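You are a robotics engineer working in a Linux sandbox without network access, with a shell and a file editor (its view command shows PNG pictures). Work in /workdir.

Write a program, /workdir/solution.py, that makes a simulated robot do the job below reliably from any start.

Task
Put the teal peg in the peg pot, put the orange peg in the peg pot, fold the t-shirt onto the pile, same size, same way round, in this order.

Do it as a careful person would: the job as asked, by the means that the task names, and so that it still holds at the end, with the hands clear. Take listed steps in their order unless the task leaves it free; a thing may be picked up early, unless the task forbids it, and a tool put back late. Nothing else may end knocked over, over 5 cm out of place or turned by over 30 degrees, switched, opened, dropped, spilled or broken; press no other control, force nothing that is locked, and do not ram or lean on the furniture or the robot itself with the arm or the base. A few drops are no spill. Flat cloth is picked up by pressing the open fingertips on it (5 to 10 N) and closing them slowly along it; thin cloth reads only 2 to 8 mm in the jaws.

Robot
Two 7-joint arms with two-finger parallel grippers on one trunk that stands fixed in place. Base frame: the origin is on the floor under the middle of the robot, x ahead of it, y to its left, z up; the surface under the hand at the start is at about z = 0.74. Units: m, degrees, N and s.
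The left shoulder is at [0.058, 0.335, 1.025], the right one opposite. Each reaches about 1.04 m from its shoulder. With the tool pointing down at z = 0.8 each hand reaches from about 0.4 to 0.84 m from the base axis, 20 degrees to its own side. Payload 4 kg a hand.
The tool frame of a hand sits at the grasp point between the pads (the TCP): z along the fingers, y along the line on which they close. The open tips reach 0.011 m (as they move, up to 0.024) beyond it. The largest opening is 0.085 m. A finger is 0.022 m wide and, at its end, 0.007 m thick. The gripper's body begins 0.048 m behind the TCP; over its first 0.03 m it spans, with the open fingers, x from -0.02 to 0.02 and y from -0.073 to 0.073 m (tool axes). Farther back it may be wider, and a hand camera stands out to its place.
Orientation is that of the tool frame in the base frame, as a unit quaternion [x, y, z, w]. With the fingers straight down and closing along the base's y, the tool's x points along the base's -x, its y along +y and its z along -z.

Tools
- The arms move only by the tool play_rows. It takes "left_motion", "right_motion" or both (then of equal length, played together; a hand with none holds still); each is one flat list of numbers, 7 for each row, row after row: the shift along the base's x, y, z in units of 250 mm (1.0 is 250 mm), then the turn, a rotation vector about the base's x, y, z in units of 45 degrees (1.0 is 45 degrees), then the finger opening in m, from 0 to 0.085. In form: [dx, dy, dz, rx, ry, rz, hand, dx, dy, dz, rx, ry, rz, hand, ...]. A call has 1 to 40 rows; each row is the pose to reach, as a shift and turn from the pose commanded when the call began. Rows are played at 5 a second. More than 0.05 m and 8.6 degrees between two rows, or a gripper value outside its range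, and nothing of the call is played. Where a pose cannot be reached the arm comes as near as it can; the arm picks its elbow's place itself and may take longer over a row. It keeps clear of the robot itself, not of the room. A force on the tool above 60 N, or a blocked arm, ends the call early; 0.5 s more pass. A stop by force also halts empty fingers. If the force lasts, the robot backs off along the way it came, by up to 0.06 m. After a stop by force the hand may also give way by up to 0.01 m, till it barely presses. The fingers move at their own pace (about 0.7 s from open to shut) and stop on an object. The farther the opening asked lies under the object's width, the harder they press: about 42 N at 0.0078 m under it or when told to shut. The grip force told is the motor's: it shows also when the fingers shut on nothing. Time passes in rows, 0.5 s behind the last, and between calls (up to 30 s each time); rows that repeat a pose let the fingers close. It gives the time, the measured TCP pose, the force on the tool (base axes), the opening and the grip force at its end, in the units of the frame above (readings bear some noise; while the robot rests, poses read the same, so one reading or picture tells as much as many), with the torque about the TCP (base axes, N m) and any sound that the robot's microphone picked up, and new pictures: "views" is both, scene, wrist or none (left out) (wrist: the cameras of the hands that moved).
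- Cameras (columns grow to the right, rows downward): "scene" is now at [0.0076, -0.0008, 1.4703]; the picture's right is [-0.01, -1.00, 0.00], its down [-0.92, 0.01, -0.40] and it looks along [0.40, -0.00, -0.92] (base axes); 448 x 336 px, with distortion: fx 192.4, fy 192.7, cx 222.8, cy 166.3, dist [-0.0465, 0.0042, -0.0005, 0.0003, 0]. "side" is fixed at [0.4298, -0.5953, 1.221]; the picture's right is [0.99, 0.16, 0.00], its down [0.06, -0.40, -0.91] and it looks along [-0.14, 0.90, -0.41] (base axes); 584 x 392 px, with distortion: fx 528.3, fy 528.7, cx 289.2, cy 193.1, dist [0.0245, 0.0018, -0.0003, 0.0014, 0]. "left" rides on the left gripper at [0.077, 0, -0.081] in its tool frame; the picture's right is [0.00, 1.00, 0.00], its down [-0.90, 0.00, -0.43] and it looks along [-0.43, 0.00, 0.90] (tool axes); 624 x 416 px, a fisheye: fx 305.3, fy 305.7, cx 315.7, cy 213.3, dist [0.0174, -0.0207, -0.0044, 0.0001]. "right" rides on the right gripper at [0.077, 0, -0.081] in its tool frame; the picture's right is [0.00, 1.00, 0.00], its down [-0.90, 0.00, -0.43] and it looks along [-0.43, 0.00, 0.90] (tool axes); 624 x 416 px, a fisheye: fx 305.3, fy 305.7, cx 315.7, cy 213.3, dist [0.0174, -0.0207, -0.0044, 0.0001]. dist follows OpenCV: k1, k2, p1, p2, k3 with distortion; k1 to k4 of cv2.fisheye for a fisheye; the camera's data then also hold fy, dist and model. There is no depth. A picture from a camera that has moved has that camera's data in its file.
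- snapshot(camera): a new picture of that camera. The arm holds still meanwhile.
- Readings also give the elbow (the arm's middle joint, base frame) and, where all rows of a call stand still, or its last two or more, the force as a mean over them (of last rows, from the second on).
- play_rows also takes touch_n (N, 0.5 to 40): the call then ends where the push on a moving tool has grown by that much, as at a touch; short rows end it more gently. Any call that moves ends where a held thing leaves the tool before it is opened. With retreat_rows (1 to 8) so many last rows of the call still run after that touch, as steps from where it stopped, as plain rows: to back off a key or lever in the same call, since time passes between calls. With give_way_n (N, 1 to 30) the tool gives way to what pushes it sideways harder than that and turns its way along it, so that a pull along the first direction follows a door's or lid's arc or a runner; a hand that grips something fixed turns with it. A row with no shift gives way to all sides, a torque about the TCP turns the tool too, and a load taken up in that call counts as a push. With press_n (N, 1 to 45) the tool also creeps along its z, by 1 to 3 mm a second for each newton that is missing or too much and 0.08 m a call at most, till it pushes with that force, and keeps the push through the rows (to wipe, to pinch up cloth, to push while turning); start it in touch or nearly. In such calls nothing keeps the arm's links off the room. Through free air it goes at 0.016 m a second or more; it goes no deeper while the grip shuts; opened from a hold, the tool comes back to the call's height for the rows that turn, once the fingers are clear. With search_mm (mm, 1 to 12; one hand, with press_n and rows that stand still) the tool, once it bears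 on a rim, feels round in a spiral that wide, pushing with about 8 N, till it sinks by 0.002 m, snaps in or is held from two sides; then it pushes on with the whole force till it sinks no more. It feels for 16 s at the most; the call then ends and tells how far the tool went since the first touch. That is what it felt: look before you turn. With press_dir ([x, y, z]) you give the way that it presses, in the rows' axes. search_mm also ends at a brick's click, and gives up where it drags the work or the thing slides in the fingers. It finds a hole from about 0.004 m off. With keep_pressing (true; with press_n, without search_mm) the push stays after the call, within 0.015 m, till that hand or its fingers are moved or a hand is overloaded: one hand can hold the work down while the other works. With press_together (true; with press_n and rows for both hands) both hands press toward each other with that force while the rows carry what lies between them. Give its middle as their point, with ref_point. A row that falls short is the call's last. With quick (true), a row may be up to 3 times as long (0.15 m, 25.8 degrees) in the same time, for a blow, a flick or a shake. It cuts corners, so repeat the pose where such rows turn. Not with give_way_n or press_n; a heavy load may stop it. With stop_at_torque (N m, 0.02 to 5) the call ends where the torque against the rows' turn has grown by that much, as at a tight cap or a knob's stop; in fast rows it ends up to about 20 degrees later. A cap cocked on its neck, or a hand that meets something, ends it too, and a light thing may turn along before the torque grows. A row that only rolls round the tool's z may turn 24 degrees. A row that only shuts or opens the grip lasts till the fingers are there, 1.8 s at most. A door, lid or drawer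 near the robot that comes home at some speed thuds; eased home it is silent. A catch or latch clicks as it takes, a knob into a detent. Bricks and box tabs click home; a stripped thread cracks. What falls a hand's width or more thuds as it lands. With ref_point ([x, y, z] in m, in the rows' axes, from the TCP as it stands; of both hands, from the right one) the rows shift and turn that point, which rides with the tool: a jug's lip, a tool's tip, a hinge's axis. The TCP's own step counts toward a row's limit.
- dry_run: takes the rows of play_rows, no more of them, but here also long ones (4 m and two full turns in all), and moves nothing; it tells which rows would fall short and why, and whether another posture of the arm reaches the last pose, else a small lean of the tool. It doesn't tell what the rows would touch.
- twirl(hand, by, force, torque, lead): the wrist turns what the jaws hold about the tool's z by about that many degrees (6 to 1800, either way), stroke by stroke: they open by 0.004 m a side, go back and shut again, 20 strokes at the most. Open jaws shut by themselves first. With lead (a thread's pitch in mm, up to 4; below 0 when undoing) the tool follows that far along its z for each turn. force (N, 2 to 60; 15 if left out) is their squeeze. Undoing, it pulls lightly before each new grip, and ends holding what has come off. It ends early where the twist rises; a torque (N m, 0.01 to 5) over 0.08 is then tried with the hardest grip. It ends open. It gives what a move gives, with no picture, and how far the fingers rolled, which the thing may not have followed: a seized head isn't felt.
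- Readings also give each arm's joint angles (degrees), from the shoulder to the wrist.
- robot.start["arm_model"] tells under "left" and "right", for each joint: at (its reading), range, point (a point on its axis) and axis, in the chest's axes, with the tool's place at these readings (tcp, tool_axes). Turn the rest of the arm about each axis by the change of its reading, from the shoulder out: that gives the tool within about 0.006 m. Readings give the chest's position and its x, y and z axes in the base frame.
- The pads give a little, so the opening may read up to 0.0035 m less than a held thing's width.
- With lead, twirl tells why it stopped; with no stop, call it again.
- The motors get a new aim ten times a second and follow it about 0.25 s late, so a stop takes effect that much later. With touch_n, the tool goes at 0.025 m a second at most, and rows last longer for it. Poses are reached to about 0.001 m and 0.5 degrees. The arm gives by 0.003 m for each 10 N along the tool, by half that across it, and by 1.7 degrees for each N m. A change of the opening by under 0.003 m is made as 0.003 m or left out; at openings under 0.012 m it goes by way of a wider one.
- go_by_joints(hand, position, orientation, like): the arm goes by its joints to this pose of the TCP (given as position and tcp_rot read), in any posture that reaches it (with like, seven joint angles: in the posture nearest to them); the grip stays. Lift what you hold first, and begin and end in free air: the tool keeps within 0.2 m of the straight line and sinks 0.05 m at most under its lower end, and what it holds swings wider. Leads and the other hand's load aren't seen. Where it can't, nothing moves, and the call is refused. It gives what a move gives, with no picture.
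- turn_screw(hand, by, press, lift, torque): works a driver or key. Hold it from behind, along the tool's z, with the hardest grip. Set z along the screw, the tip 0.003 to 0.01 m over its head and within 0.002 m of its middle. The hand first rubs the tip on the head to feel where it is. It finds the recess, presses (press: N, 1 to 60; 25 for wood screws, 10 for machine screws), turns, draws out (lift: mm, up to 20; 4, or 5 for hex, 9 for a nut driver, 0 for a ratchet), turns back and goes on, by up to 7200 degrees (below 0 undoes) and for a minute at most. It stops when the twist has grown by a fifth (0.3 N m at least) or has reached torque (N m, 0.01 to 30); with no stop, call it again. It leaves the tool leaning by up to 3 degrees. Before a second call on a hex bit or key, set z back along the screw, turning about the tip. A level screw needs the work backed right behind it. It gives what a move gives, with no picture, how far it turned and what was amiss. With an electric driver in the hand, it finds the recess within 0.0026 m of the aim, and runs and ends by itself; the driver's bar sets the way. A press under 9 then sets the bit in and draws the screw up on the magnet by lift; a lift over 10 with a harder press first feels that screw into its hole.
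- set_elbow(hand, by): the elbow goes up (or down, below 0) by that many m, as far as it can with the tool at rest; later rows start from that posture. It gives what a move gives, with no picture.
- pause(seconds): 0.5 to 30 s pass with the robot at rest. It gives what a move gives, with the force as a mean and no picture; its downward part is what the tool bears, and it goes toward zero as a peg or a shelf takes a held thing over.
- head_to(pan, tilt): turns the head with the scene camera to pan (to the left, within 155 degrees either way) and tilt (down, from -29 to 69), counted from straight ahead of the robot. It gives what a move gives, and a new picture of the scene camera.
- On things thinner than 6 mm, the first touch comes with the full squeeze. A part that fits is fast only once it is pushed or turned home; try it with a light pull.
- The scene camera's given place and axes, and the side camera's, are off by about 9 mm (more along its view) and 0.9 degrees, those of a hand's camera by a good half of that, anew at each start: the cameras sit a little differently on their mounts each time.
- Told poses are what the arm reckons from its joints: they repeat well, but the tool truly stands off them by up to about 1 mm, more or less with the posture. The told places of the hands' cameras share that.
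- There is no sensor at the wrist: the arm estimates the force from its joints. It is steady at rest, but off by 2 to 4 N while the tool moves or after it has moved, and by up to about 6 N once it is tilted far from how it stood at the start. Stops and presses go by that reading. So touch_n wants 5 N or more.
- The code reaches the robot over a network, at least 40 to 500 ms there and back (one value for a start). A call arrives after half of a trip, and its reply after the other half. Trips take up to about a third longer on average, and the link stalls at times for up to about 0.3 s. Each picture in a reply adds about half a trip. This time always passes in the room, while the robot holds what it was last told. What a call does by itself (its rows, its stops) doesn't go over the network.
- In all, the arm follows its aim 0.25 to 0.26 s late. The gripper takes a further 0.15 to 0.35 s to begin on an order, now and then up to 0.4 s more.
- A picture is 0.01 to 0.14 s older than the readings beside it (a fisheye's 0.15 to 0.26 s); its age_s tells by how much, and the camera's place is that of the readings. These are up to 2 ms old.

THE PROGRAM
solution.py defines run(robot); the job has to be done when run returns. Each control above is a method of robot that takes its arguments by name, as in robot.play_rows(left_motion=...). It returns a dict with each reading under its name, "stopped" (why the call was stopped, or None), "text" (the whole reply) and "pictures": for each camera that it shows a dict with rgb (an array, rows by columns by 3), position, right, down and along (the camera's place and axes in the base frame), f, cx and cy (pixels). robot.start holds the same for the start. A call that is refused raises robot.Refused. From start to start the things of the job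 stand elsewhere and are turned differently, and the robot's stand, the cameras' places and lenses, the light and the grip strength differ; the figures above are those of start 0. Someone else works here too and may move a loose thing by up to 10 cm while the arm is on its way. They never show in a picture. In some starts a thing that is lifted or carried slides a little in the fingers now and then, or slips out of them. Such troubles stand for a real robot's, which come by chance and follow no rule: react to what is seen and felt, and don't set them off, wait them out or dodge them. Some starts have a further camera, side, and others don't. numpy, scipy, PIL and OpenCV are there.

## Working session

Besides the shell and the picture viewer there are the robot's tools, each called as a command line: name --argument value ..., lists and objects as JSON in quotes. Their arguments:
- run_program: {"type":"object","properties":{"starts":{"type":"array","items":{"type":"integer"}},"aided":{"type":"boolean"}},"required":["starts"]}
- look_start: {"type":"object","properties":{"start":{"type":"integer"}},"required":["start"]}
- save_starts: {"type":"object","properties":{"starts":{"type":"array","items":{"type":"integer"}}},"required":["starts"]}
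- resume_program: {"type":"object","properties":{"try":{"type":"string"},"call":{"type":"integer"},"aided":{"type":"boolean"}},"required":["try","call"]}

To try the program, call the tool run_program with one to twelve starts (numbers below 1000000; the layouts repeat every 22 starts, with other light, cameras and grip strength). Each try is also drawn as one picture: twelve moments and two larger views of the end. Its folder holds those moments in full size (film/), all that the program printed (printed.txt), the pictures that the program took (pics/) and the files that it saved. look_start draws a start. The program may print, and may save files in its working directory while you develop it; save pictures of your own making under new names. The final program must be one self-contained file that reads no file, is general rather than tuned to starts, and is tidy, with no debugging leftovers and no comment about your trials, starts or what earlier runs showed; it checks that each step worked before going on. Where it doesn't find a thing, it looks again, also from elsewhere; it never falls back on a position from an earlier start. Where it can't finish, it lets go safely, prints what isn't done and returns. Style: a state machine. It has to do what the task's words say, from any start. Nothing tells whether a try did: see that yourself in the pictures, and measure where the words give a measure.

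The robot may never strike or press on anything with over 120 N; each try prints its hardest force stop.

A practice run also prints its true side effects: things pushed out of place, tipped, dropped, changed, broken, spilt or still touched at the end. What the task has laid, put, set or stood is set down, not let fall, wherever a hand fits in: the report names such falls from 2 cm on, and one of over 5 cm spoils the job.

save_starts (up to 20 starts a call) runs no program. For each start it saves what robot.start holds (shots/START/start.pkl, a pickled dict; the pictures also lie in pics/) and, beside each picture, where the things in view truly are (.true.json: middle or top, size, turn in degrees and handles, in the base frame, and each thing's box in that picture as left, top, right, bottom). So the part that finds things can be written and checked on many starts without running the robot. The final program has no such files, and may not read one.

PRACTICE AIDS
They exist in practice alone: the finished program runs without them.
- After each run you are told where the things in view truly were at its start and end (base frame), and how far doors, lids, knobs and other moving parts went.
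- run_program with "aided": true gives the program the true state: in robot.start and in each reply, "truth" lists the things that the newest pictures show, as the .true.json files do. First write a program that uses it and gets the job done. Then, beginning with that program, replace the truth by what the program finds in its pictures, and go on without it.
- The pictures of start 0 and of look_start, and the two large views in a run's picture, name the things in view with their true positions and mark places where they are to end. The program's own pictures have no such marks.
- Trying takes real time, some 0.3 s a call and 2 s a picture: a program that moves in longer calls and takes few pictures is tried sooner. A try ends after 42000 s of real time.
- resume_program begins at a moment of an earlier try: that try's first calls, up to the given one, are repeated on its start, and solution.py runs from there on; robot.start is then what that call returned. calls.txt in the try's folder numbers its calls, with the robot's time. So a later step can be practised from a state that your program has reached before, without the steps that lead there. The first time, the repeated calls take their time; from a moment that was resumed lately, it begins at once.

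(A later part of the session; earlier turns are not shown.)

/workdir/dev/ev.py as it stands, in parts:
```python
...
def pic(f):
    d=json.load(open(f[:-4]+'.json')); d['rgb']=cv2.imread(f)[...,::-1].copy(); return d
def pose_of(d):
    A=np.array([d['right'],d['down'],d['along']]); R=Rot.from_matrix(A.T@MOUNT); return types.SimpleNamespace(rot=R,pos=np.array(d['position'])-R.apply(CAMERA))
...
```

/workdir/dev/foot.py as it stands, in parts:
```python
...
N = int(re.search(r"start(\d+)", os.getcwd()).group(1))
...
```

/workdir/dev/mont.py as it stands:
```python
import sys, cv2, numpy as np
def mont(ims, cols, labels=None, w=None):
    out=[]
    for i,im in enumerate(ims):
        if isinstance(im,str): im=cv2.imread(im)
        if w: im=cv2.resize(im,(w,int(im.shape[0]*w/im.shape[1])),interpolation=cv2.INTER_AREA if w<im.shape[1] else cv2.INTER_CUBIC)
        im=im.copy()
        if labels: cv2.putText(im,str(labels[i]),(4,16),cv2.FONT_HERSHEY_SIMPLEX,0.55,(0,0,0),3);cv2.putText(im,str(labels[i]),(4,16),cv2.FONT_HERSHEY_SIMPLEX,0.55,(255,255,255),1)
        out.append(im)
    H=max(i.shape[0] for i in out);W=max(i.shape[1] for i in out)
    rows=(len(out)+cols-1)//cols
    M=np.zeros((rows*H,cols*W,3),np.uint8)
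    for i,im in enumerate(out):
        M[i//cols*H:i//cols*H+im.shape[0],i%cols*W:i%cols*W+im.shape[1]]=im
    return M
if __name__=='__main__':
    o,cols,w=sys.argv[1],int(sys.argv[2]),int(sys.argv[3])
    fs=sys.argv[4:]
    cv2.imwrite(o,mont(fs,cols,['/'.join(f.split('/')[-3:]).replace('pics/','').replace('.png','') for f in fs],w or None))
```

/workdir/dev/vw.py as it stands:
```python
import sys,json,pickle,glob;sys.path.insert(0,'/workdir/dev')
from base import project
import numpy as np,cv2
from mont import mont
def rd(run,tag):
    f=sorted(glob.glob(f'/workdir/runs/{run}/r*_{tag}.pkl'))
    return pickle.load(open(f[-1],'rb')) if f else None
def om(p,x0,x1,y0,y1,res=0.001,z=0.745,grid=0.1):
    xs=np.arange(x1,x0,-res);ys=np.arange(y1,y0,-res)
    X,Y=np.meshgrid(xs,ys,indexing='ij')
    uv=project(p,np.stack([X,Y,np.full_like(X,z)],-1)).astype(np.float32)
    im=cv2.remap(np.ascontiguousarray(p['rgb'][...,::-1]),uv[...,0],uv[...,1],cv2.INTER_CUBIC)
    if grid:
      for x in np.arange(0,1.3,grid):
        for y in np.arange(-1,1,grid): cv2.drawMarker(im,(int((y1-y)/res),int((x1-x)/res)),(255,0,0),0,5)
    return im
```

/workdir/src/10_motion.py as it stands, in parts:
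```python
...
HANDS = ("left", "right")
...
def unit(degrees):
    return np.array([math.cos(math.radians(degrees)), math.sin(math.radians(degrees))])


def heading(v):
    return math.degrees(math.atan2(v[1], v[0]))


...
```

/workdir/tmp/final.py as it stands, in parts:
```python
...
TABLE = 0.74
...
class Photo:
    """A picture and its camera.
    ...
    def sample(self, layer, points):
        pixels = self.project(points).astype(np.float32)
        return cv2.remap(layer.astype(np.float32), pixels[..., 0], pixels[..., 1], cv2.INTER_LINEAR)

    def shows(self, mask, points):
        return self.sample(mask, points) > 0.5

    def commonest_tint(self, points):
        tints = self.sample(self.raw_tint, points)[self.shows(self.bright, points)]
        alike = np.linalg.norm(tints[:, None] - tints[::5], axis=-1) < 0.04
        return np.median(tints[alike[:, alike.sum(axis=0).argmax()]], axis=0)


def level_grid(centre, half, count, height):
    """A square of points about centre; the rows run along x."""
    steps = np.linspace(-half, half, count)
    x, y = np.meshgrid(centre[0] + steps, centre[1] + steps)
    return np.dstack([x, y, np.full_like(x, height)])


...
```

```bash
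cd /workdir; cat src/50_handling.py src/55_folding.py
```

```text
# ---------------------------------------------------------------- handling

PEG_OPENING, PEG_TIPS = 0.036, TABLE + 0.008
PINCH_OPENING, PINCH_FORCE = 0.03, 8.0
SCOOP_OPENING, SCOOP_BITE, SCOOP_LEAN = 0.05, 0.04, 10
ANY_CLOTH, TWO_LAYERS, FOUR_LAYERS, ALL_LAYERS = 0.0003, 0.0012, 0.0028, 0.005
HANDS_APART = 0.13


@dataclass(frozen=True, eq=False)
class Grip:
    """An open pose on cloth, and the way from there into the cloth.

    A scooping hand goes that way while it shuts, so that its inner finger stays in place.
    """
    pose: Pose
    inward: np.ndarray
    scoops: bool = False

    @property
    def taken(self):
        """The point of the cloth that will hang from the shut jaws."""
        return self.pose.tips[:2] + self.inward * self.pose.grip / 2

    def shut(self, pose):
        """Where the hand ends that begins to shut at this pose."""
        if not self.scoops:
            return pose.but(grip=0.0)
        sink = abs(pose.rot.apply([0, pose.grip / 2, 0])[2]) - 0.001
        point = pose.tips + at(self.inward * pose.grip / 2, -sink)
        return Pose.bringing(TIPS, point, pose.yaw, pose.lean + self.inward * 12, 0.0)

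    def deeper(self):
        return replace(self, pose=self.pose.but(grip=self.pose.grip + 0.005).moved(at(self.inward * 0.005, 0)))


class Handling:
    """What the hands do to pegs and cloth."""

    def __init__(self, arms, scene):
        self.arms, self.scene = arms, scene

    def holds_peg(self, hand):
        return self.arms.is_shut(hand) and 0.008 < self.arms.width(hand) < 0.028

    def take_peg(self, hand, peg):
        """Grips a peg across, where the fingers have most room beside the pot, and lifts it.

        Gives the peg's middle in the tool frame, or None if the hand is empty.
        """
        arms = self.arms
        finger = PEG_OPENING / 2 + 2 * FINGER_THICKNESS
        ahead, left = np.meshgrid([-FINGER_WIDTH / 2, 0, FINGER_WIDTH / 2], [-finger, finger])

        def merit(shift):
            return min(self.scene.pot.distance(peg.frame.point(ahead + shift, left)).min(), 0.008) - 0.1 * abs(shift)

        point = at(peg.frame.point(max(np.linspace(-0.02, 0.02, 21), key=merit), 0), PEG_TIPS)
        outward = arms.easy_yaw(hand, point) + 25 * SIDE[hand]
        grip = arms.standing(hand, point, arms.yaw_closing(hand, point, peg.frame.angle + 90, outward), PEG_OPENING)
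        if arms.move(arms.raised(0.1, {hand: grip}), arms.raised(0.03, {hand: grip})):
            if arms.move({hand: grip}, step=0.01, touch_n=12) or arms.pose[hand].pos[2] < grip.pos[2] + 0.003:
                arms.move({hand: grip.but(grip=0.0)})
        if not self.holds_peg(hand):
            self.let_go({hand: PEG_OPENING})
            return None
        middle = grip.rot.inv().apply(at(peg.centre, PEG_MIDDLE) - grip.pos)
        arms.move(arms.raised(0.1, {hand: arms.pose[hand]}))
        return middle if self.holds_peg(hand) else None

    def set_peg(self, hand, middle, taken):
        """Sets the held peg, whose middle is given in the tool frame, down in the freer half of the pot."""
        arms, pot = self.arms, self.scene.pot
        place = max((pot.frame.point(ahead, 0) for ahead in (0.02, -0.02)),
                    key=lambda place: min([np.linalg.norm(place - other) for other in taken], default=0))
        yaw = arms.yaw_closing(hand, place, pot.frame.angle, arms.easy_yaw(hand, place))
        floor = arms.reaching(hand, at(place, POT_FLOOR + 0.008), yaw, 0.0, arms.pose[hand].lean, middle)
        if not (arms.move(arms.raised(0.09, {hand: floor}), arms.raised(0.05, {hand: floor})) and self.holds_peg(hand)):
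            return False
        arms.move({hand: floor.moved(UP * -0.008)}, step=0.01, touch_n=8)
        if arms.pose[hand].pos[2] > floor.pos[2] + 0.016:
            arms.move(arms.raised(0.09, {hand: floor}))
            return False
        self.let_go({hand: arms.width(hand) + 0.009})
        return True

    def let_go(self, openings):
        opened = {hand: self.arms.pose[hand].but(grip=opening) for hand, opening in openings.items()}
        self.arms.move(opened)
        self.arms.move(self.arms.raised(0.1, opened))

    def put_down(self):
        """Lowers whatever the hands still hold till it lies, and lets go of it."""
        arms = self.arms
        shut = {hand: pose for hand, pose in arms.pose.items() if arms.is_shut(hand)}
        if shut:
            arms.move({hand: pose.moved(UP * min(self.scene.level(pose.tips[:2]) + 0.01 - pose.tips[2], 0))
                       for hand, pose in shut.items()}, touch_n=10)
            self.let_go({hand: PEG_OPENING for hand in shut})

    def holds_cloth(self, hand, least=ANY_CLOTH):
        return self.arms.is_shut(hand) and self.arms.width(hand) > least

    def at_edge(self, hand, edge, bite, like=None, lean=UPRIGHT, opening=PINCH_OPENING):
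        """The grip that closes across an edge; `edge` is a frame on it that looks into the cloth."""
        point = edge.point(bite - opening / 2, 0)
        yaw = self.arms.yaw_closing(hand, point, edge.angle, like)
        pose = self.arms.standing(hand, at(point, self.scene.level(edge.origin) - 0.001), yaw, opening, lean)
        return Grip(pose, edge.ahead)

    def around_edge(self, hand, edge, level):
        """The grip that takes all layers of a thick edge; it leans so that its outer finger is the lower."""
        point = edge.point(SCOOP_BITE - SCOOP_OPENING / 2, 0)
        yaw = self.arms.yaw_closing(hand, point, edge.angle)
        corners = [[x * FINGER_WIDTH / 2, y * (SCOOP_OPENING / 2 + FINGER_THICKNESS), tip_reach(SCOOP_OPENING)]
                   for x in (-1, 1) for y in (-1, 1)]
        for sideways in sorted(range(-50, 51, 2), key=abs):
            pose = Pose(at(point, level), yaw, edge.ahead * SCOOP_LEAN + edge.left * sideways, SCOOP_OPENING)
            tips = pose.rot.apply(corners)
            grip = Grip(pose.moved(at(-tips.mean(axis=0), -tips[:, 2].min() - 0.001)), edge.ahead, scoops=True)
            if self.arms.reaches(hand, grip.pose) and self.arms.reaches(hand, grip.shut(grip.pose)):
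                return grip
        raise Stuck(f"the {hand} hand can't reach {np.round(point, 2)}")

    def has_room(self, grips):
        """Whether the hands stay clear of each other, and their fingers of the pot."""
        poses = [grip.pose for grip in grips.values()]
        bodies = [pose.tips - np.outer([0.08, 0.2, 0.33], pose.fingers) for pose in poses]
        if len(bodies) > 1 and np.linalg.norm(bodies[0][:, None] - bodies[1], axis=-1).min() < HANDS_APART:
            return False
        fingers = [pose.tips + pose.rot.apply([x * FINGER_WIDTH / 2, y * (pose.grip / 2 + 0.02), -z * 0.045])
                   for pose in poses for x in (-1, 1) for y in (-1, 0, 1) for z in (0, 1)]
        return self.scene.pot.distance(np.array(fingers)[:, :2]).min() > 0.002

    def pinch(self, grips, approach=0.11, wanted=TWO_LAYERS):
        """Presses the open fingertips on the cloth and shuts them, and gives the grips as they were made.

        A hand that gets too little tries farther in, and is then content with less.
        """
        arms, grips = self.arms, dict(grips)
        poses = {hand: grip.pose for hand, grip in grips.items()}
        if not (self.has_room(grips) and arms.move(arms.raised(approach, poses), arms.raised(0.03, poses))):
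            raise Slipped
        idle = {hand: arms.push(hand) for hand in poses}
        for least in (wanted, 0.8 * wanted, 0.6 * wanted):
            arms.move(arms.raised(0.006, poses), poses)
            pressing = {hand: pose.moved(UP * 0.0003 * max(arms.push(hand) - idle[hand] - PINCH_FORCE, -6))
                        for hand, pose in poses.items()}
            shut = {hand: grips[hand].shut(pose) for hand, pose in pressing.items()}
            settling = [shut, shut] if any(grip.scoops for grip in grips.values()) else []
            arms.move(pressing, shut, *settling, step=0.005)
            empty = [hand for hand in poses if not self.holds_cloth(hand, least)]
            if not empty:
                return grips
            grips.update({hand: grips[hand].deeper() for hand in empty})
            poses = {hand: grips[hand].pose for hand in empty}
            arms.move({hand: arms.pose[hand].moved(UP * 0.008) for hand in empty}, arms.raised(0.015, poses))
        self.let_go({hand: PINCH_OPENING for hand in grips})
        raise Slipped

    def carry(self, *stations, step=0.045):
        """Takes pinched cloth through stations, and checks that it is still held at the last."""
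        if not (self.arms.move(*stations, step=step) and all(self.holds_cloth(hand) for hand in stations[-1])):
            raise Slipped

    def swing(self, ends, height):
        """Folds: takes pinched edges over in flat arcs, which leave the cloth slack, to these poses."""
        def on_arc(hand, phase):
            start, end = self.arms.pose[hand], ends[hand]
            pose = start.toward(end, (1 - math.cos(phase)) / 2)
            rise = height * np.linalg.norm(end.tips - start.tips) / 2 * math.sin(phase)
            return self.arms.reaching(hand, pose.tips + UP * rise, pose.yaw, 0.0, pose.lean)

        phases = np.linspace(0, math.pi, 7)[1:-1]
        self.carry(*[{hand: on_arc(hand, phase) for hand in ends} for phase in phases], ends, step=0.04)

    def release(self, sweeps):
        """Opens, and sweeps the edges that stood up in the jaws flat by these level shifts."""
        lifted, opened, swept = {}, {}, {}
        for hand, sweep in sweeps.items():
            pose = self.arms.pose[hand]
            lifted[hand] = pose = pose.moved(UP * abs(pose.rot.apply([0, PINCH_OPENING / 2, 0])[2]))
            opened[hand] = pose.but(grip=PINCH_OPENING)
            swept[hand] = self.arms.reaching(hand, pose.tips + sweep, pose.yaw, PINCH_OPENING, pose.lean)
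        self.arms.move(lifted, opened, swept, self.arms.raised(0.05, swept))


# ---------------------------------------------------------------- folding

SHIRT_LENGTH, CUFF_SPAN, COLLAR_HEIGHT = 0.435, 0.445, 0.014
# How much cloth the round edge of a fold takes up.
SIDE_ROUNDING, END_ROUNDING = 0.003, 0.015
# How far the sides of the folded shirt fan out once it is folded across.
FANNING = 0.005
# Jaws that read less than THIN hold only the very edge, and have that much farther to go.
THIN, THIN_ALLOWANCE = 0.0026, 0.008
# The room that the cloth and the hands need about a lane, as discs (ahead, to either side, radius).
ROOM_FACE_UP = [(0.03, 0.15, 0.05), (0.1, 0.16, 0.0), (0.17, 0.21, 0.03), (0.23, 0.21, 0.01), (0.28, 0.2, 0.0)]
ROOM_FACE_DOWN = [(0.0, 0.07, 0.0), (0.05, 0.15, 0.0), (0.12, 0.21, 0.04), (0.2, 0.17, 0.0), (0.27, 0.16, 0.0),
                  (0.34, 0.16, 0.0), (0.42, 0.16, 0.04)]


class Folding:
    """The two-handed moves that make a heap into a folded t-shirt.

    A lane is a frame on the table that looks away from the robot; the shirt is laid along it.
    """

    def __init__(self, handling):
        self.handling, self.arms, self.scene = handling, handling.arms, handling.scene

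    def along(self, lane, grips, *way, turn=0):
        """Stations over a lane, at points (ahead, to either side, height); the jaws close at `turn` to it."""
        def pose(hand, ahead, aside, height):
            yaw = grips[hand].pose.yaw
            point = at(lane.point(ahead, SIDE[hand] * aside), TABLE + height)
            return self.arms.reaching(hand, point, yaw + wrap(lane.angle + turn + 90 - yaw, 180), 0.0)

        return [{hand: pose(hand, *point) for hand in HANDS} for point in way]

    def lay_by_cuffs(self, heap, lane):
        """Lifts the heap by the cuffs, which stick out of it, and lays it with its hem toward the robot."""
        arms, handling, table = self.arms, self.handling, self.scene.table.frame
        cuffs = farthest_corners(heap, table.left)

        def grip(hand, twist):
            point = cuffs[hand].point(0.012, 0)
            yaw = arms.yaw_closing(hand, point, cuffs[hand].angle + 90 + twist, table.angle + 200 + 90 * SIDE[hand])
            return Grip(arms.standing(hand, at(point, self.scene.level(point) + 0.0005), yaw, 0.04), cuffs[hand].ahead)

        for twists in sorted(product(range(-60, 61, 20), repeat=2), key=np.linalg.norm):
            grips = {hand: grip(hand, twist) for hand, twist in zip(HANDS, twists)}
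            if handling.has_room(grips):
                break
        half = CUFF_SPAN / 2 - 0.011
        hanging = self.along(lane, grips, (0.05, 0.17, 0.336), (-0.02, half, 0.346))
        laying = self.along(lane, grips, (0.27, half, 0.11), (0.26, half - 0.02, 0.012))
        handling.pinch(grips, approach=0.2)
        handling.carry(*hanging)
        handling.carry(*laying, step=0.04)
        handling.let_go(both(lambda hand: PINCH_OPENING))

    def near_corners(self, shirt):
        """The grips on the corners of a hem that lies toward the robot; the jaws close across the hem."""
        left, right = (shirt.frame.point(*shirt.extreme([-1.5, SIDE[hand]], ahead=(0, 0.08))) for hand in HANDS)
        shirt = Spread(shirt.outline, Frame((left + right) / 2, heading(left - right) - 90))

        def grip(hand):
            side = SIDE[hand]
            end = shirt.end(-1, side * (np.linalg.norm(left - right) / 2 - 0.015))
            edge = Frame(shirt.frame.point(end, side * (shirt.side(side, end + 0.025) - 0.009)), shirt.frame.angle)
            return self.handling.at_edge(hand, edge, 0.034, shirt.frame.angle + 90)

        return both(grip)

    def far_corner(self, shirt, hand):
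        """The grip on that hand's corner of a hem that lies away from the robot; the jaws close across the side."""
        edge = shirt.flank(SIDE[hand], shirt.extreme([1, SIDE[hand]])[0] - 0.025, 90)
        return self.handling.at_edge(hand, edge, 0.026, lean=20 * shirt.frame.ahead)

    def lay_by_hem(self, shirt, lane, hem_is_near):
        """Hangs the shirt from the corners of its hem and draws it out, face down and collar toward the robot."""
        arms, handling = self.arms, self.handling
        grips = handling.pinch(self.near_corners(shirt) if hem_is_near else both(partial(self.far_corner, shirt)))
        half = np.linalg.norm(grips["left"].taken - grips["right"].taken) / 2 + 0.004
        end, turn = SHIRT_LENGTH - 0.022, 0 if hem_is_near else 90
        lift = at(shirt.frame.ahead * (0.04 if hem_is_near else -0.1), 0.2)
        lifted = {hand: arms.reaching(hand, pose.tips + lift, pose.yaw, 0.0) for hand, pose in arms.pose.items()}
        handling.carry(lifted, *self.along(lane, grips, (0.04, half, 0.42), (-0.03, half, end + 0.025), turn=turn))
        handling.carry(*self.along(lane, grips, (end - 0.22, half, 0.23), (end - 0.03, half, 0.03),
                                   (end, half, 0.008), turn=turn))
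        handling.release(both(lambda hand: at(lane.ahead * 0.03, 0)))

    def lay_by_shoulders(self, shirt, lane):
        """Hangs the shirt from its shoulders and draws it out once more, still face down."""
        handling, half, bite = self.handling, 0.13, 0.024
        grips = handling.pinch(both(lambda hand: handling.at_edge(
            hand, shirt.shoulder(SIDE[hand], half + 0.004), bite, shirt.frame.angle + 90)))
        end = 0.035 + bite
        hang = SHIRT_LENGTH - end + 0.025
        handling.carry(*self.along(lane, grips, (0.15, half, 0.22), (0.36, half, hang), (0.5, half, hang + 0.01)))
        handling.carry(*self.along(lane, grips, (end + 0.215, half, 0.22), (end + 0.025, half, 0.03),
                                   (end, half, 0.008)))
        handling.release(both(lambda hand: at(lane.ahead * -0.02, 0.008)))

    def fold_side(self, shirt, own, line, cuff_height):
        """Folds the side of the hand `own` in, about a line that far from the middle.

        That hand takes the hem's corner, and the other one reaches across for the cuff.
        """
        arms, handling, frame = self.arms, self.handling, shirt.frame
        side, across = SIDE[own], OTHER[own]

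        def mirrored(hand, grip, stretch):
            ahead, left = frame.local(grip.taken)
            out = min(2 * (line + SIDE_ROUNDING) - side * left, side * left)
            return frame.point(ahead + stretch, side * (out - THIN_ALLOWANCE * (arms.width(hand) < THIN)))

        sleeve = shirt.extreme([-0.2, side], ahead=(0.08, 0.14))[0] - 0.015
        cuff_edge = shirt.flank(side, sleeve, 50)
        along_arm = unit(arms.bearing(across, cuff_edge.origin))
        leaning = handling.at_edge(across, cuff_edge, 0.027, lean=36 * along_arm).pose
        arms.make_way_for(across)
        cuff = handling.pinch({across: handling.at_edge(across, cuff_edge, 0.028, leaning.yaw)})[across]
        arms.move({across: arms.reaching(across, arms.pose[across].tips + UP * 0.012, leaning.yaw, 0.0, leaning.lean)})
        hem = handling.pinch({own: self.far_corner(shirt, own)}, approach=0.2)[own]
        hem_end = at(mirrored(own, hem, 0.005), TABLE + 0.01)
        cuff_end = at(mirrored(across, cuff, -0.005), TABLE + cuff_height)
        handling.swing({own: arms.reaching(own, hem_end, hem.pose.yaw, 0.0, hem.pose.lean),
                        across: arms.reaching(across, cuff_end, leaning.yaw - side * 60, 0.0, leaning.lean * 0.3)}, 0.6)
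        handling.release({own: at(-side * frame.left * 0.04, 0), across: at(-side * frame.left * 0.03, 0)})
        home = at(frame.point(sleeve, -side * 0.1), TABLE + 0.1)
        arms.move({across: arms.reaching(across, home, leaning.yaw, PINCH_OPENING, leaning.lean / 2),
                   **arms.rising([own], 0.92)})

    def fold_across(self, shirt, length):
        """Folds the collar's half over the hem's half, to that length."""
        handling, frame = self.handling, shirt.frame
        yaw = frame.angle + (270 if frame.origin @ frame.left > 0 else 90)

        def grip(hand):
            left = SIDE[hand] * 0.069
            edge = Frame(frame.point(max(shirt.end(-1, left), COLLAR_HEIGHT), left), frame.angle)
            return handling.at_edge(hand, edge, 0.036, yaw, -SIDE[hand] * 12 * frame.left, opening=0.04)

        def folded(hand, grip):
            ahead, left = frame.local(grip.taken)
            point = at(frame.point(2 * (length + END_ROUNDING) - ahead, left), TABLE + 0.022)
            return self.arms.reaching(hand, point, grip.pose.yaw, 0.0, grip.pose.lean)

        grips = handling.pinch(both(grip), wanted=FOUR_LAYERS)
        handling.swing({hand: folded(hand, grip) for hand, grip in grips.items()}, 0.55)
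        handling.release(both(lambda hand: at(frame.ahead * 0.05, 0)))
```

```bash
cd /workdir; cat src/57_stacking.py src/60_job.py; cat dev/ev.py; cat dev/foot.py dev/var.py dev/build.sh
```

```text
# ---------------------------------------------------------------- stacking

CARRY_HEIGHT, LANDING_HEIGHTS = 0.12, (0.066, 0.03, 0.01)
CARRY_LEAN, MOST_LEAN = 35, 72
# Held on a slanting line, the shirt's ends droop less and land flatter.
BEST_SKEW, MOST_SKEW = 20, 30
EDGE_SWEEP, LONGEST_PULL = 0.06, 0.13
# How far an edge that has just been gripped stretches before the shirt follows it.
GIVE = 0.008


class Transfer:
    """A way to carry the folded shirt onto the pile between both hands.

    The hands hold it on a line through its middle, which is turned from straight across
    by `skew` degrees. Where the hand `behind` can't reach far enough, the shirt is set down
    short by `shortfall` along that line, and the other hand pulls it the rest of the way.
    """

    def __init__(self, handling, shirt, skew):
        self.arms, self.shirt, self.skew = handling.arms, shirt, skew
        pile = handling.scene.pile.frame
        self.goal = Frame(pile.point(-shirt.length / 2, 0), pile.angle)
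        self.behind = OTHER[self.arms.nearest(pile.origin)]
        self.grips = self.held = None
        self.shortfall = math.inf
        with suppress(Stuck):
            middle = shirt.frame.point(handling.scene.pile.length / 2, 0)
            self.grips = both(lambda hand: handling.around_edge(hand, shirt.edge(SIDE[hand], middle, skew), TABLE))
            self.plan({hand: grip.shut(grip.pose) for hand, grip in self.grips.items()})

    def plan(self, held):
        """Finds the least shortfall for hands that hold the shirt at these poses."""
        self.held = held
        self.shortfall = next(filter(self.within_reach, np.arange(0, LONGEST_PULL + 0.03, 0.004)), self.shortfall)

    def within_reach(self, shortfall):
        with suppress(Stuck):
            leans = [np.linalg.norm(pose.lean) for station in self.landing(shortfall) for pose in station.values()]
            return max(leans) < MOST_LEAN
        return False

    def outward(self, hand, place=None):
        """The way from the shirt's middle to a hand."""
        return SIDE[hand] * unit((place or self.goal).angle + 90 + self.skew)

    def short_of_goal(self, shortfall):
        return Frame(self.goal.origin + shortfall * self.outward(self.behind), self.goal.angle)

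    def holding(self, place, height):
        """The poses that have the shirt in that frame, so high over the pile's top."""
        def pose(hand):
            frame, held = self.shirt.frame, self.held[hand]
            point = at(place.point(*frame.local(held.tips[:2])), PILE_TOP + height)
            lean = -self.outward(hand, place) * CARRY_LEAN
            return self.arms.reaching(hand, point, held.yaw + place.angle - frame.angle, 0.0, lean)

        return both(pose)

    def flight(self):
        start, end = self.shirt.frame, self.short_of_goal(self.shortfall)
        places = map(Frame, np.linspace(start.origin, end.origin, 5), np.linspace(start.angle, end.angle, 5))
        return [self.holding(place, CARRY_HEIGHT) for place in places]

    def landing(self, shortfall):
        return [self.holding(self.short_of_goal(shortfall), height) for height in LANDING_HEIGHTS]


class Stacking:
    """The moves that bring the folded shirt onto the pile."""

    def __init__(self, handling):
        self.handling, self.arms = handling, handling.arms

    def carry_over(self, shirt, most_skew):
        """Takes the shirt by both its sides and carries it, level, onto the pile."""
        handling = self.handling
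        transfers = [Transfer(handling, shirt, skew) for skew in range(most_skew, -most_skew - 1, -10)]
        transfer = min(transfers, key=lambda way: way.shortfall + 0.0005 * abs(abs(way.skew) - BEST_SKEW))
        if transfer.shortfall > LONGEST_PULL:
            raise Stuck("the hands can't both reach the pile")
        handling.pinch(transfer.grips, wanted=ALL_LAYERS)
        transfer.plan(dict(self.arms.pose))
        handling.carry(*transfer.flight(), step=0.035)
        handling.carry(*transfer.landing(transfer.shortfall), step=0.02)
        sweeps = both(lambda hand: at(transfer.outward(hand) * EDGE_SWEEP, 0))
        if transfer.shortfall > 0.006:
            handling.release({transfer.behind: sweeps[transfer.behind]})
            self.pull(OTHER[transfer.behind], -transfer.shortfall * transfer.outward(transfer.behind))
        else:
            handling.release(sweeps)

    def shift(self, outline, shift):
        """Moves the shirt that lies on the pile, by the edge that looks the way it has to go."""
        edge = Spread(outline, Frame(outline.centre, heading(shift) - 90)).edge(1, outline.centre)
        hand = self.arms.nearest(edge.origin)
        self.arms.make_way_for(hand)
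        self.handling.pinch({hand: self.handling.around_edge(hand, edge, PILE_TOP + 0.003)}, wanted=ALL_LAYERS)
        self.pull(hand, shift + GIVE * unit(heading(shift)))

    def pull(self, hand, shift):
        """Draws the shirt over the pile by the held edge, which is lifted to make up for the cloth's give."""
        held, way = self.arms.pose[hand], unit(heading(shift))
        lift = 0.025 + 0.5 * min(np.linalg.norm(shift), 0.05)

        def station(share, height):
            point = at(held.tips[:2] + shift * share, PILE_TOP + height)
            return {hand: self.arms.reaching(hand, point, held.yaw, 0.0, -way * CARRY_LEAN)}

        self.handling.carry(station(0.2, lift), station(0.8, lift), station(1.0, 0.01), step=0.02)
        self.handling.release({hand: at(way * EDGE_SWEEP, 0)})


# ---------------------------------------------------------------- the job

TOLERANCE, MOST_OVERHANG = 0.025, 0.015


class Job:
    """The state machine. Each state returns the next one, and the last returns None."""

    ATTEMPTS = 6

    def __init__(self, robot):
        self.arms = Arms(robot)
        self.scene = Scene(robot, self.arms)
        self.handling = Handling(self.arms, self.scene)
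        self.folding, self.stacking = Folding(self.handling), Stacking(self.handling)
        self.visits = Counter()
        self.potted = {}
        self.shirt = None
        self.stacked = False

    def run(self):
        state = self.survey
        while state:
            self.visits[state] += 1
            if self.visits[state] > self.ATTEMPTS:
                raise Stuck(f"the step {state.__name__} keeps failing")
            try:
                state = state()
            except Slipped:
                state = self.recover(state)

    def recover(self, state):
        """Lets go after a miss or a slip, and sees whether that step can be done again."""
        self.handling.put_down()
        if state in (self.spread_by_cuffs, self.straighten):
            return state
        self.shirt = self.scene.spread(self.shirt.frame, self.shirt.length)
        return self.first_ready(state)

    def first_ready(self, *states):
        """The first of these states for which the shirt lies as it must; failing all, it is hung up anew."""
        shirt = self.shirt
        face_down = shirt.length > 0.33 and not self.scene.print_shows(shirt.outline)
        drawn_out = face_down and shirt.length > 0.39
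        ready = {
            self.turn_over: shirt.length > 0.22 and shirt.span > 0.35 and 0.24 < shirt.width(0.15, 0.4) < 0.35,
            self.free_shoulders: face_down and shirt.width(0.7, 0.92) > 0.26,
            self.smooth_out: face_down and shirt.width(0.52, 0.92) > 0.2 and shirt.centred(0.52, 0.92).shoulders_out(),
            self.fold_left_side: drawn_out and shirt.span > 0.26,
            self.fold_right_side: drawn_out and shirt.local[:, 1].max() < 0.125,
            self.fold_across: drawn_out and shirt.span < 0.22,
            self.stack: shirt.length < 0.3 and shirt.span < 0.25,
        }
        return next((state for state in (*states, self.free_shoulders) if ready[state]), self.spread_by_cuffs)

    def not_done(self):
        pegs = [f"the {colour} peg isn't in the pot" for colour in PEGS if colour not in self.potted]
        return pegs if self.stacked else pegs + ["the t-shirt isn't folded neatly on the pile"]

    def survey(self):
        self.scene.overview()
        self.scene.look_at_pile()
        self.scene.look_at_pot()
        return self.put_teal_peg

    def put_teal_peg(self):
        return self.put_orange_peg if self.put_peg("teal") else self.put_teal_peg

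    def put_orange_peg(self):
        if not self.put_peg("orange"):
            return self.put_orange_peg
        self.scene.look_at_mat()
        return self.spread_by_cuffs

    def put_peg(self, colour):
        """Tries to put a peg into the pot, and tells whether it lies there now.

        A peg that meets the rim may have slid lengthwise in the fingers; it is tried farther either way.
        """
        scene, handling = self.scene, self.handling
        hand = self.arms.nearest(scene.pot.centre)
        middle = handling.take_peg(hand, scene.peg(colour, hand))
        if middle is None:
            return False
        for slid in (0, 0.007, -0.007, 0.014, -0.014, 0):
            if not handling.holds_peg(hand) or handling.set_peg(hand, middle + [slid, 0, 0], self.potted.values()):
                break
            scene.look_at_pot(hand, grip=0.0)
        else:
            raise Stuck(f"the {colour} peg doesn't go into the pot")
        self.potted = scene.pegs_in_pot()
        return colour in self.potted

    def spread_by_cuffs(self):
        lane = self.scene.lane(ROOM_FACE_UP)
        self.folding.lay_by_cuffs(self.scene.heap(), lane)
        self.shirt = self.scene.spread(lane, 0.27)
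        return self.first_ready(self.turn_over)

    def turn_over(self):
        return self.hang_by_hem(hem_is_near=True)

    def free_shoulders(self):
        """Hung up by the hem once more, a shoulder or the collar that lies tucked under falls free."""
        return self.hang_by_hem(hem_is_near=False)

    def hang_by_hem(self, hem_is_near):
        lane = self.scene.lane(ROOM_FACE_DOWN)
        self.folding.lay_by_hem(self.shirt, lane, hem_is_near)
        self.shirt = self.scene.spread(lane, SHIRT_LENGTH)
        return self.first_ready(self.smooth_out)

    def smooth_out(self):
        lane = self.scene.lane(ROOM_FACE_DOWN)
        self.folding.lay_by_shoulders(self.shirt.centred(0.52, 0.92), lane)
        shirt = self.scene.spread(lane, SHIRT_LENGTH).centred(0.52, 0.92)
        self.shirt = shirt.through_neck()
        if shirt.collar is None and self.visits[self.free_shoulders] < 3:
            return self.first_ready(self.free_shoulders)
        smooth = shirt.length > 0.405 and shirt.width(0.52, 0.92) > 0.3 and abs(shirt.neck) < 0.025
        if smooth or self.visits[self.smooth_out] > 3:
            return self.first_ready(self.fold_left_side, self.smooth_out)
        return self.first_ready(self.smooth_out)

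    def fold_left_side(self):
        self.folding.fold_side(self.shirt, "left", self.scene.pile.width / 2 - FANNING, 0.01)
        self.shirt = self.scene.spread(self.shirt.frame, self.shirt.length)
        return self.first_ready(self.fold_right_side, self.fold_left_side)

    def fold_right_side(self):
        """Makes up for half of what the left fold came out too wide or too narrow."""
        line = self.scene.pile.width / 2 - FANNING
        surplus = np.median([self.shirt.side(1, ahead) for ahead in np.linspace(0.06, 0.4, 9)]) - line
        self.folding.fold_side(self.shirt, "right", line - np.clip(surplus / 2, -0.005, 0.012), 0.022)
        self.shirt = self.scene.spread(self.shirt.frame, self.shirt.length)
        return self.first_ready(self.fold_across, self.fold_right_side)

    def fold_across(self):
        strip, length = self.shirt.centred(0.15, 0.9), self.scene.pile.length
        self.folding.fold_across(strip, length)
        self.shirt = self.scene.spread(Frame(strip.frame.point(length, 0), strip.frame.angle), length)
        return self.first_ready(self.stack, self.fold_across)

    def stack(self):
        self.scene.look_at_pile()
        self.stacking.carry_over(self.shirt.centred(0.15, 0.8), MOST_SKEW if self.visits[self.stack] == 1 else 10)
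        return self.straighten

    def straighten(self):
        """Compares the shirt with the pile, and pulls it into place if it lies off."""
        pile, outline = self.scene.pile, self.scene.on_pile()
        if outline is None or pile.distance(outline.centre) > 0:
            return self.recover(self.stack)
        box = outline.box(pile.frame.angle)
        offset = pile.frame.local(box.centre)
        surplus = np.array([box.length - pile.length, box.width - pile.width])
        overhang, misfit = abs(offset) + surplus / 2, abs(offset) + abs(surplus) / 2
        self.stacked = max(*misfit, *abs(surplus)) <= TOLERANCE
        astray = (overhang > 0.8 * MOST_OVERHANG) | (misfit > 0.8 * TOLERANCE)
        # The open end, at the collar, gives no hold: the shirt can be pulled only back or to a side.
        astray &= [offset[0] > 0.012, abs(offset[1]) > 0.01]
        if not astray.any() or self.visits[self.straighten] > 3:
            return self.finish
        axis = (misfit * astray).argmax()
        self.stacking.shift(outline, -offset[axis] * unit(pile.frame.angle + 90 * axis))
        return self.straighten

    def finish(self):
        """Makes sure that both pegs are still in the pot, and draws the hands back."""
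        self.potted = self.scene.pegs_in_pot()
        for colour in PEGS:
            if colour not in self.potted:
                self.put_peg(colour)
                return self.finish
        self.arms.rest(*HANDS)
        return None


def run(robot):
    job = Job(robot)
    try:
        job.run()
    except (Stuck, robot.Refused) as reason:
        print("Giving up:", reason)
        with suppress(Stuck, robot.Refused):
            job.handling.put_down()
            job.arms.rest(*HANDS)
    for missing in job.not_done():
        print("Not done:", missing)
# evaluation from pics/ alone: ev.py BATCH [starts] cols [stages]
import sys,os; sys.path.insert(0,'/workdir/dev')
from lib import *
MOUNT=np.array([[0,1,0],[-.9028,0,-.4301],[-.4301,0,.9028]])
def pic(f):
    d=json.load(open(f[:-4]+'.json')); d['rgb']=cv2.imread(f)[...,::-1].copy(); return d
def pose_of(d):
    A=np.array([d['right'],d['down'],d['along']]); R=Rot.from_matrix(A.T@MOUNT); return types.SimpleNamespace(rot=R,pos=np.array(d['position'])-R.apply(CAMERA))
class Run:
    def __init__(s,b,n):
        s.dir=f'/workdir/runs/{b}_start{n}'; s.looks={}
        for f in sorted(glob.glob(s.dir+'/pics/*.png')):
            k,c=os.path.basename(f)[:-4].split('_')
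            if c in HANDS: s.looks.setdefault(int(k),{})[c]=f
        P={h:pic(s.looks[0][h]) for h in HANDS}; u=np.mean([pose_of(P[h]).pos for h in HANDS],0)[:2]; g=level_grid(u+.15*unit(heading(u)),.28,45,TABLE)
        s.wood={h:Photo(P[h]).commonest_tint(g) for h in HANDS}; s.off={}
        for h in HANDS:
            c=[]
            for k in [k for k in s.looks if k and h in s.looks[k]][:4]:
                d=pic(s.looks[k][h]); c.append(mount_offset(d,pose_of(d),.085))
                if c[-1][1]>.3: break
            s.off[h]=max(c,key=lambda t:t[1])[0]
    def photos(s,k):
        out=[]
        for h,f in s.looks[k].items():
            d=pic(f); p=pose_of(d); out.append(Photo(d,s.wood[h],s.off[h],p.pos+p.rot.apply([.011,0,tip_reach(.085)])))
        return out
def view(phs,fr,z,half,res):
    a,l=np.meshgrid(np.arange(half,-half,-res),np.arange(half,-half,-res),indexing='ij'); P3=np.dstack([fr.point(a,l),np.full_like(a,z)])
    im=np.zeros(a.shape+(3,),np.uint8); best=np.full(a.shape,9.)
    for ph in phs:
        uv=ph.project(P3).astype(np.float32); I=cv2.remap(np.ascontiguousarray(ph.data['rgb'][...,::-1]),uv[...,0],uv[...,1],cv2.INTER_CUBIC)
        d=np.linalg.norm(P3[...,:2]-ph.position[:2],axis=-1)+3*~ph.shows(ph.clear,P3); k=d<best; im[k]=I[k]; best[k]=d[k]
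    return im,lambda q:np.round(np.stack([half-np.asarray(q)[...,1],half-np.asarray(q)[...,0]],-1)/res).astype(np.int32)
ANY=Box(Frame(np.zeros(2),0),9,9); mm=lambda v:np.round(np.array(v)*1000).astype(int).tolist()
if __name__=='__main__':
  ims=[];lab=[]; mode=sys.argv[4] if len(sys.argv)>4 else 'end'
  for n in eval(sys.argv[2]):
    R=Run(sys.argv[1],n); two=[k for k in R.looks if k and len(R.looks[k])==2]
    if mode!='end':
        for k in (two if mode=='all' else [two[i] for i in eval(mode)]):
            phs=R.photos(k); c=np.mean([p.ground([[p.data['cx'],p.data['cy']*.6]],TABLE)[0] for p in phs],0); o=find_shirt(phs,c,CLOTH); c=o.centre if o else c
            ims.append(view(phs,Frame(c,0),.746,.28,.00175)[0]); lab.append(f'{n} {k}')
        continue
    pile=None; ends=[]
    for k in [k for k in R.looks if k>two[-1] and 'right' in R.looks[k]]:
        phs=R.photos(k); o=pile and find_shirt(phs,pile.centre,PILE_TOP+.012)
        if o and pile.distance(o.centre)<0: ends.append((k,phs,o))
        else: pile=find_pile(phs[0],ANY) or pile
    if not ends: print(n,'not on the pile'); continue
    for k,phs,o in ends:
        b=o.box(pile.frame.angle); L=pile.frame.local(o.points); lo,hi=L.min(0),L.max(0); h=np.array([pile.length,pile.width])/2
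        print(n,'looks',len(two),'pile',mm(2*h),'size',mm([b.length,b.width]),'overhang back/collar',mm([-lo[0]-h[0],hi[0]-h[0]]),'right/left',mm([-lo[1]-h[1],hi[1]-h[1]]),'fill',round(o.area/b.length/b.width,2))
    im,px=view(phs,pile.frame,.803,.16,.001); cv2.polylines(im,[px(np.array([[1,1],[1,-1],[-1,-1],[-1,1]])*h)],True,(255,0,0),1); ims.append(im); lab.append(f'{n}')
  cv2.imwrite('/workdir/tmp/a.png',mont(ims,int(sys.argv[3]),lab))


# ---- development harness
import time, os, re, sys, pickle, traceback
T0 = time.time()
N = int(re.search(r"start(\d+)", os.getcwd()).group(1))
LOG = open('log.txt', 'w')
TAG = ['init']; CNT = [0]
def log(*a):
    print(*a, file=LOG, flush=True)
class Spy:
    def __init__(s, robot):
        s.r = robot; s.start = robot.start; s.Refused = robot.Refused
    def __getattr__(s, name):
        f = getattr(s.r, name)
        def g(**k):
            CNT[0] += 1
            try: r = f(**k)
            except s.Refused as e:
                log(CNT[0], TAG[0], name, 'REFUSED', e); raise
            n = max([len(k[m]) // 7 for m in ('left_motion', 'right_motion') if m in k], default=0)
            who = sys._getframe(1); chain = []
            while who and len(chain) < 6:
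                chain.append(who.f_code.co_name); who = who.f_back
            chain = [c for c in chain if c not in ('play', 'move', 'g', 'run', '<lambda>', 'w')][:2]
            if 'left_position' in r:
                log(f"{CNT[0]} [+{time.time()-T0:.0f}] {TAG[0]} {'<'.join(chain)} {name} n{n} t{r['time_s']} {r['stopped'] or ''}",
                    *[f"| {h[0]} {np.round(r[h+'_position'],3).tolist()} F{r[h+'_wrist_force']} w{r[h+'_gripper_width']} j{np.round(r[h+'_joint angles']).astype(int).tolist()}" for h in HANDS if name != 'play_rows' or h + '_motion' in k])
            for l in r['text'].split('\n'):
                if not re.match(r'(time_s|left_|right_|left joints|right joints|chest|head pan)', l): log('     !', l[:300])
            if r.get('pictures'):
                for t in r.get('truth') or []:
                    if 'yellow' in t['name'] and 'own_corners' in t: log('      TRUE own', t['own_corners'], 'neck', t['neck'], 'open', t['lies_open'], 'top', t['top_z'], 'corners', t['corners']); break
                pickle.dump(r, open(f'r{CNT[0]:03d}_{TAG[0]}.pkl', 'wb'))
            return r
        return g
def _wrap_state(name):
    f = getattr(Job, name)
    def w(self):
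        TAG[0] = name; log('==', name); return f(self)
    w.__name__ = name; setattr(Job, name, w)
for _n, _v in list(vars(Job).items()):
    if callable(_v) and hasattr(_v, '__code__') and _v.__code__.co_argcount == 1 and _n not in ('run', 'not_done', 'first_ready'): _wrap_state(_n)
_smooth = Job.smooth_out
def smooth_out(self):
    r = _smooth(self)
    return self.free_shoulders if FORCE and not self.visits[self.free_shoulders] else r
Job.smooth_out = smooth_out
_recover = Job.recover
def recover(self, state):
    log('== RECOVER', traceback.format_exc().split('\n')[-6:-2]); return _recover(self, state)
Job.recover = recover
_carry = Handling.carry
def carry(self, *a, **k):
    _carry(self, *a, **k)
    if (SNAP or TAG[0] == 'free_shoulders') and 'side' in self.arms.robot.start['pictures']: self.arms.robot.snapshot(camera='side')
Handling.carry = carry
_pinch = Handling.pinch
def pinch(self, grips, *a, **k):
    c = CNT[0] + 1; ok = _pinch(self, grips, *a, **k)
    log('    PINCH', dict(tag=TAG[0], call=c, hands={h: (p.tips.round(4).tolist(), round(float(p.yaw), 1), float(p.grip), float(self.arms.width(h))) for h, p in ((h, g.pose) for h, g in ok.items())}))
    return ok
Handling.pinch = pinch
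_flight = Transfer.flight
def flight(self):
    log('    SHORT', round(float(self.shortfall), 3), self.skew, self.behind); return _flight(self)
Transfer.flight = flight
_shift = Stacking.shift
def shift(self, outline, by):
    log('    SHIFT', np.round(by, 4).tolist()); return _shift(self, outline, by)
Stacking.shift = shift
_finish = Job.finish
def finish(self):
    log('    STACKED', self.stacked)
    while NUDGES:
        TAG[0] = 'nudge'; pile = self.scene.pile
        outline = find_shirt(self.scene.photos, pile.centre, PILE_TOP + 0.012)
        self.stacking.shift(outline, pile.frame.point(*NUDGES.pop(0)) - pile.centre); self.scene.on_pile()
    return _finish(self)
Job.finish = finish
def _spy_result(cls, name):
    f = getattr(cls, name)
    def w(self, *a, **k):
        v = f(self, *a, **k)
        d = lambda fr: dict(origin=np.round(fr.origin, 4).tolist(), angle=round(float(fr.angle), 1))
        if isinstance(v, Frame): log('   ', name, d(v))
        elif isinstance(v, Box): log('   ', name, a[0], d(v.frame), round(v.length, 3), round(v.width, 3))
        elif isinstance(v, Spread): log('   ', name, d(v.frame), 'len', round(v.length, 3), 'area', round(v.outline.area, 4))
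        pickle.dump({h: self.offset[h] for h in HANDS}, open('offsets.pkl', 'wb'))
        return v
    setattr(cls, name, w)
for _n in ('lane', 'search', 'spread'): _spy_result(Scene, _n)
def resume(robot, batch, call, state):
    d = f'/workdir/runs/{batch}_start{N}'
    first = pickle.load(open(d + '/r000_start.pkl', 'rb')); pickle.dump(first, open('r000_start.pkl', 'wb'))
    spy = Spy(robot); spy.start = {**first, **robot.start, 'pictures': first['pictures']}; CNT[0] = call
    job = Job(spy); scene = job.scene; spy.start = first; scene.wood = Job(spy).scene.wood; job.arms.reading = robot.start
    scene.offset = pickle.load(open(d + '/offsets.pkl', 'rb')); scene.clarity = both(lambda h: 1.0)
    scene.table = find_table(Photo(first['pictures']['scene'], scene.wood['scene']))
    keep = {}
    for l in open(d + '/log.txt'):
        m = re.match(r'(\d+) \[', l)
        if m and int(m.group(1)) > call: break
        m = re.match(r' +(search \w+|spread) (\{.*\}) (?:len )?(\S+) (?:area )?(\S+)', l)
        if m: keep[m.group(1)] = l; f = eval(m.group(2)); keep[m.group(1), 0] = Box(Frame(np.array(f['origin']), f['angle']), float(m.group(3)), float(m.group(4)))
    for k, l in keep.items():
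        if isinstance(k, str): log(l.rstrip())
    scene.pile, scene.pot = keep['search pile', 0], keep['search pot', 0]; scene.mat = scene.pot
    scene.roughly.update(pile=scene.pile.centre, pot=scene.pot.centre)
    b = keep['spread', 0]
    pickle.dump(robot.start, open(f'r{call:03d}_resumed.pkl', 'wb')); pickle.dump(scene.offset, open('offsets.pkl', 'wb'))
    if all(h in robot.start['pictures'] for h in HANDS):
        job.shirt = Spread(find_shirt([scene.photo(h) for h in HANDS], b.frame.point(b.length / 2, 0), CLOTH), b.frame)
        job.shirt = job.shirt.centred(*((0.52, 0.92) if 'side' in state or 'smooth' in state else (0.15, 0.8))) if state != 'fold_right_side' else job.shirt
    job.survey = getattr(job, state)
    try: job.run()
    except Stuck as reason: print('Stuck:', reason)
_run = run
def run(robot):
    globals().update(VAR.get(N, {})); log(VAR.get(N, {}))
    try:
        if N in RESUME: return resume(robot, *RESUME[N])
        pickle.dump(robot.start, open('r000_start.pkl', 'wb'))
        _run(Spy(robot))
    except Exception:
        log(traceback.format_exc()); print(traceback.format_exc()[-300:])
SNAP = False
RESUME = {}
NUDGES = []
FORCE = False
VAR = {}
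cd /workdir; cat src/*.py dev/foot.py dev/var.py > solution.py
```

```bash
cd /workdir; cat dev/lib.py | head -40; ls shots | wc -l; ls runs | wc -l; cat > dev/tints.py <<'E'
import sys,os; sys.path.insert(0,'/workdir/dev')
from ev import *
rows={}
for d in sorted(glob.glob('/workdir/runs/*_start*'))+sorted(glob.glob('/workdir/shots/*')):
    n=int(d.split('start')[-1].split('/')[-1]) if 'runs' in d else int(d.split('/')[-1])
    if n in rows or not os.path.exists(d+'/pics/000_left.png'): continue
    try: P={c:pic(d+f'/pics/000_{c}.png') for c in ('scene',*HANDS)}
    except Exception as e: continue
    u=np.mean([pose_of(P[h]).pos for h in HANDS],0)[:2]
    if not (0.1<u[0]<0.8): continue
    g=level_grid(u+.15*unit(heading(u)),.28,45,TABLE)
    r=[]
    for c in P:
        ph=Photo(P[c]); w=ph.commonest_tint(g); t=ph.sample(ph.raw_tint,g)[ph.shows(ph.bright,g)]
        r+= [*w,(np.linalg.norm(t-w,axis=1)<.05).sum()/45**2]
    rows[n]=r+[*u]
A=np.array(list(rows.values())); N=np.array(list(rows))
print(len(A))
for i,c in enumerate(('scene',*HANDS)):
    print(c,[np.round(np.percentile(A[:,3*i+k],[0,1,5,50,95,99,100]),2).tolist() for k in range(3)])
    k=np.argsort(A[:,3*i+2])[:6]; print([(int(N[j]),np.round(A[j,3*i:3*i+3],2).tolist()) for j in k])
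print(np.round(np.percentile(A[:,9:],[0,5,50,95,100],axis=0),2))
pickle.dump(rows,open('/workdir/tmp/tints.pkl','wb'))
E
python dev/tints.py
```

```text
import sys,glob,pickle,json,time
sys.path.insert(0,'/workdir/dev')
for _f in sorted(glob.glob('/workdir/src/*.py')): exec(compile(open(_f).read(),_f,'exec'))
from vw import rd,om
from mont import mont
from base import heap_frame
np.set_printoptions(precision=3,suppress=True,linewidth=200)
class P_:
    def __init__(s,r,h): s.pos=np.array(r[h+'_position']); s.rot=Rot.from_quat(r[h+'_tcp_rot'])
def truth(r,name):
    for t in r.get('truth') or []:
        if name in t['name'] and 'centre' in t: return t

import functools,types
Photo.__init__.__defaults__=(np.array([0.14,-0.26]),)+Photo.__init__.__defaults__[1:]
def scene_of(start):
    rb=types.SimpleNamespace(start=start); return Scene(rb,Arms(rb))
@functools.lru_cache(None)
def woods(run): return scene_of(pickle.load(open(run+'/r000_start.pkl','rb'))).wood
40
156
141
scene [[-0.0, 0.06, 0.1, 0.14, 0.19, 0.23, 0.25], [-0.35, -0.33, -0.31, -0.26, -0.22, -0.19, 0.01], [0.29, 0.34, 0.46, 0.63, 0.73, 0.77, 0.78]]
[(373, [-0.0, 0.01, 0.29]), (14, [0.15, -0.27, 0.29]), (34, [0.17, -0.28, 0.41]), (329, [0.12, -0.23, 0.41]), (65, [0.09, -0.27, 0.42]), (320, [0.1, -0.26, 0.42])]
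left [[0.05, 0.06, 0.09, 0.13, 0.17, 0.19, 0.19], [-0.33, -0.31, -0.29, -0.24, -0.2, -0.16, -0.15], [0.4, 0.41, 0.45, 0.58, 0.67, 0.69, 0.7]]
[(373, [0.19, -0.31, 0.4]), (364, [0.17, -0.27, 0.41]), (320, [0.12, -0.26, 0.41]), (329, [0.16, -0.23, 0.43]), (34, [0.17, -0.26, 0.43]), (210, [0.14, -0.27, 0.43])]
right [[0.05, 0.07, 0.09, 0.14, 0.18, 0.2, 0.21], [-0.34, -0.33, -0.3, -0.25, -0.21, -0.2, -0.19], [0.34, 0.37, 0.44, 0.59, 0.66, 0.69, 0.71]]
[(14, [0.15, -0.26, 0.34]), (329, [0.17, -0.25, 0.36]), (21, [0.14, -0.21, 0.38]), (210, [0.15, -0.29, 0.42]), (204, [0.21, -0.3, 0.43]), (87, [0.17, -0.24, 0.44])]
[[ 0.32 -0.14]
 [ 0.41 -0.09]
 [ 0.46  0.04]
 [ 0.51  0.23]
 [ 0.52  0.31]]
```

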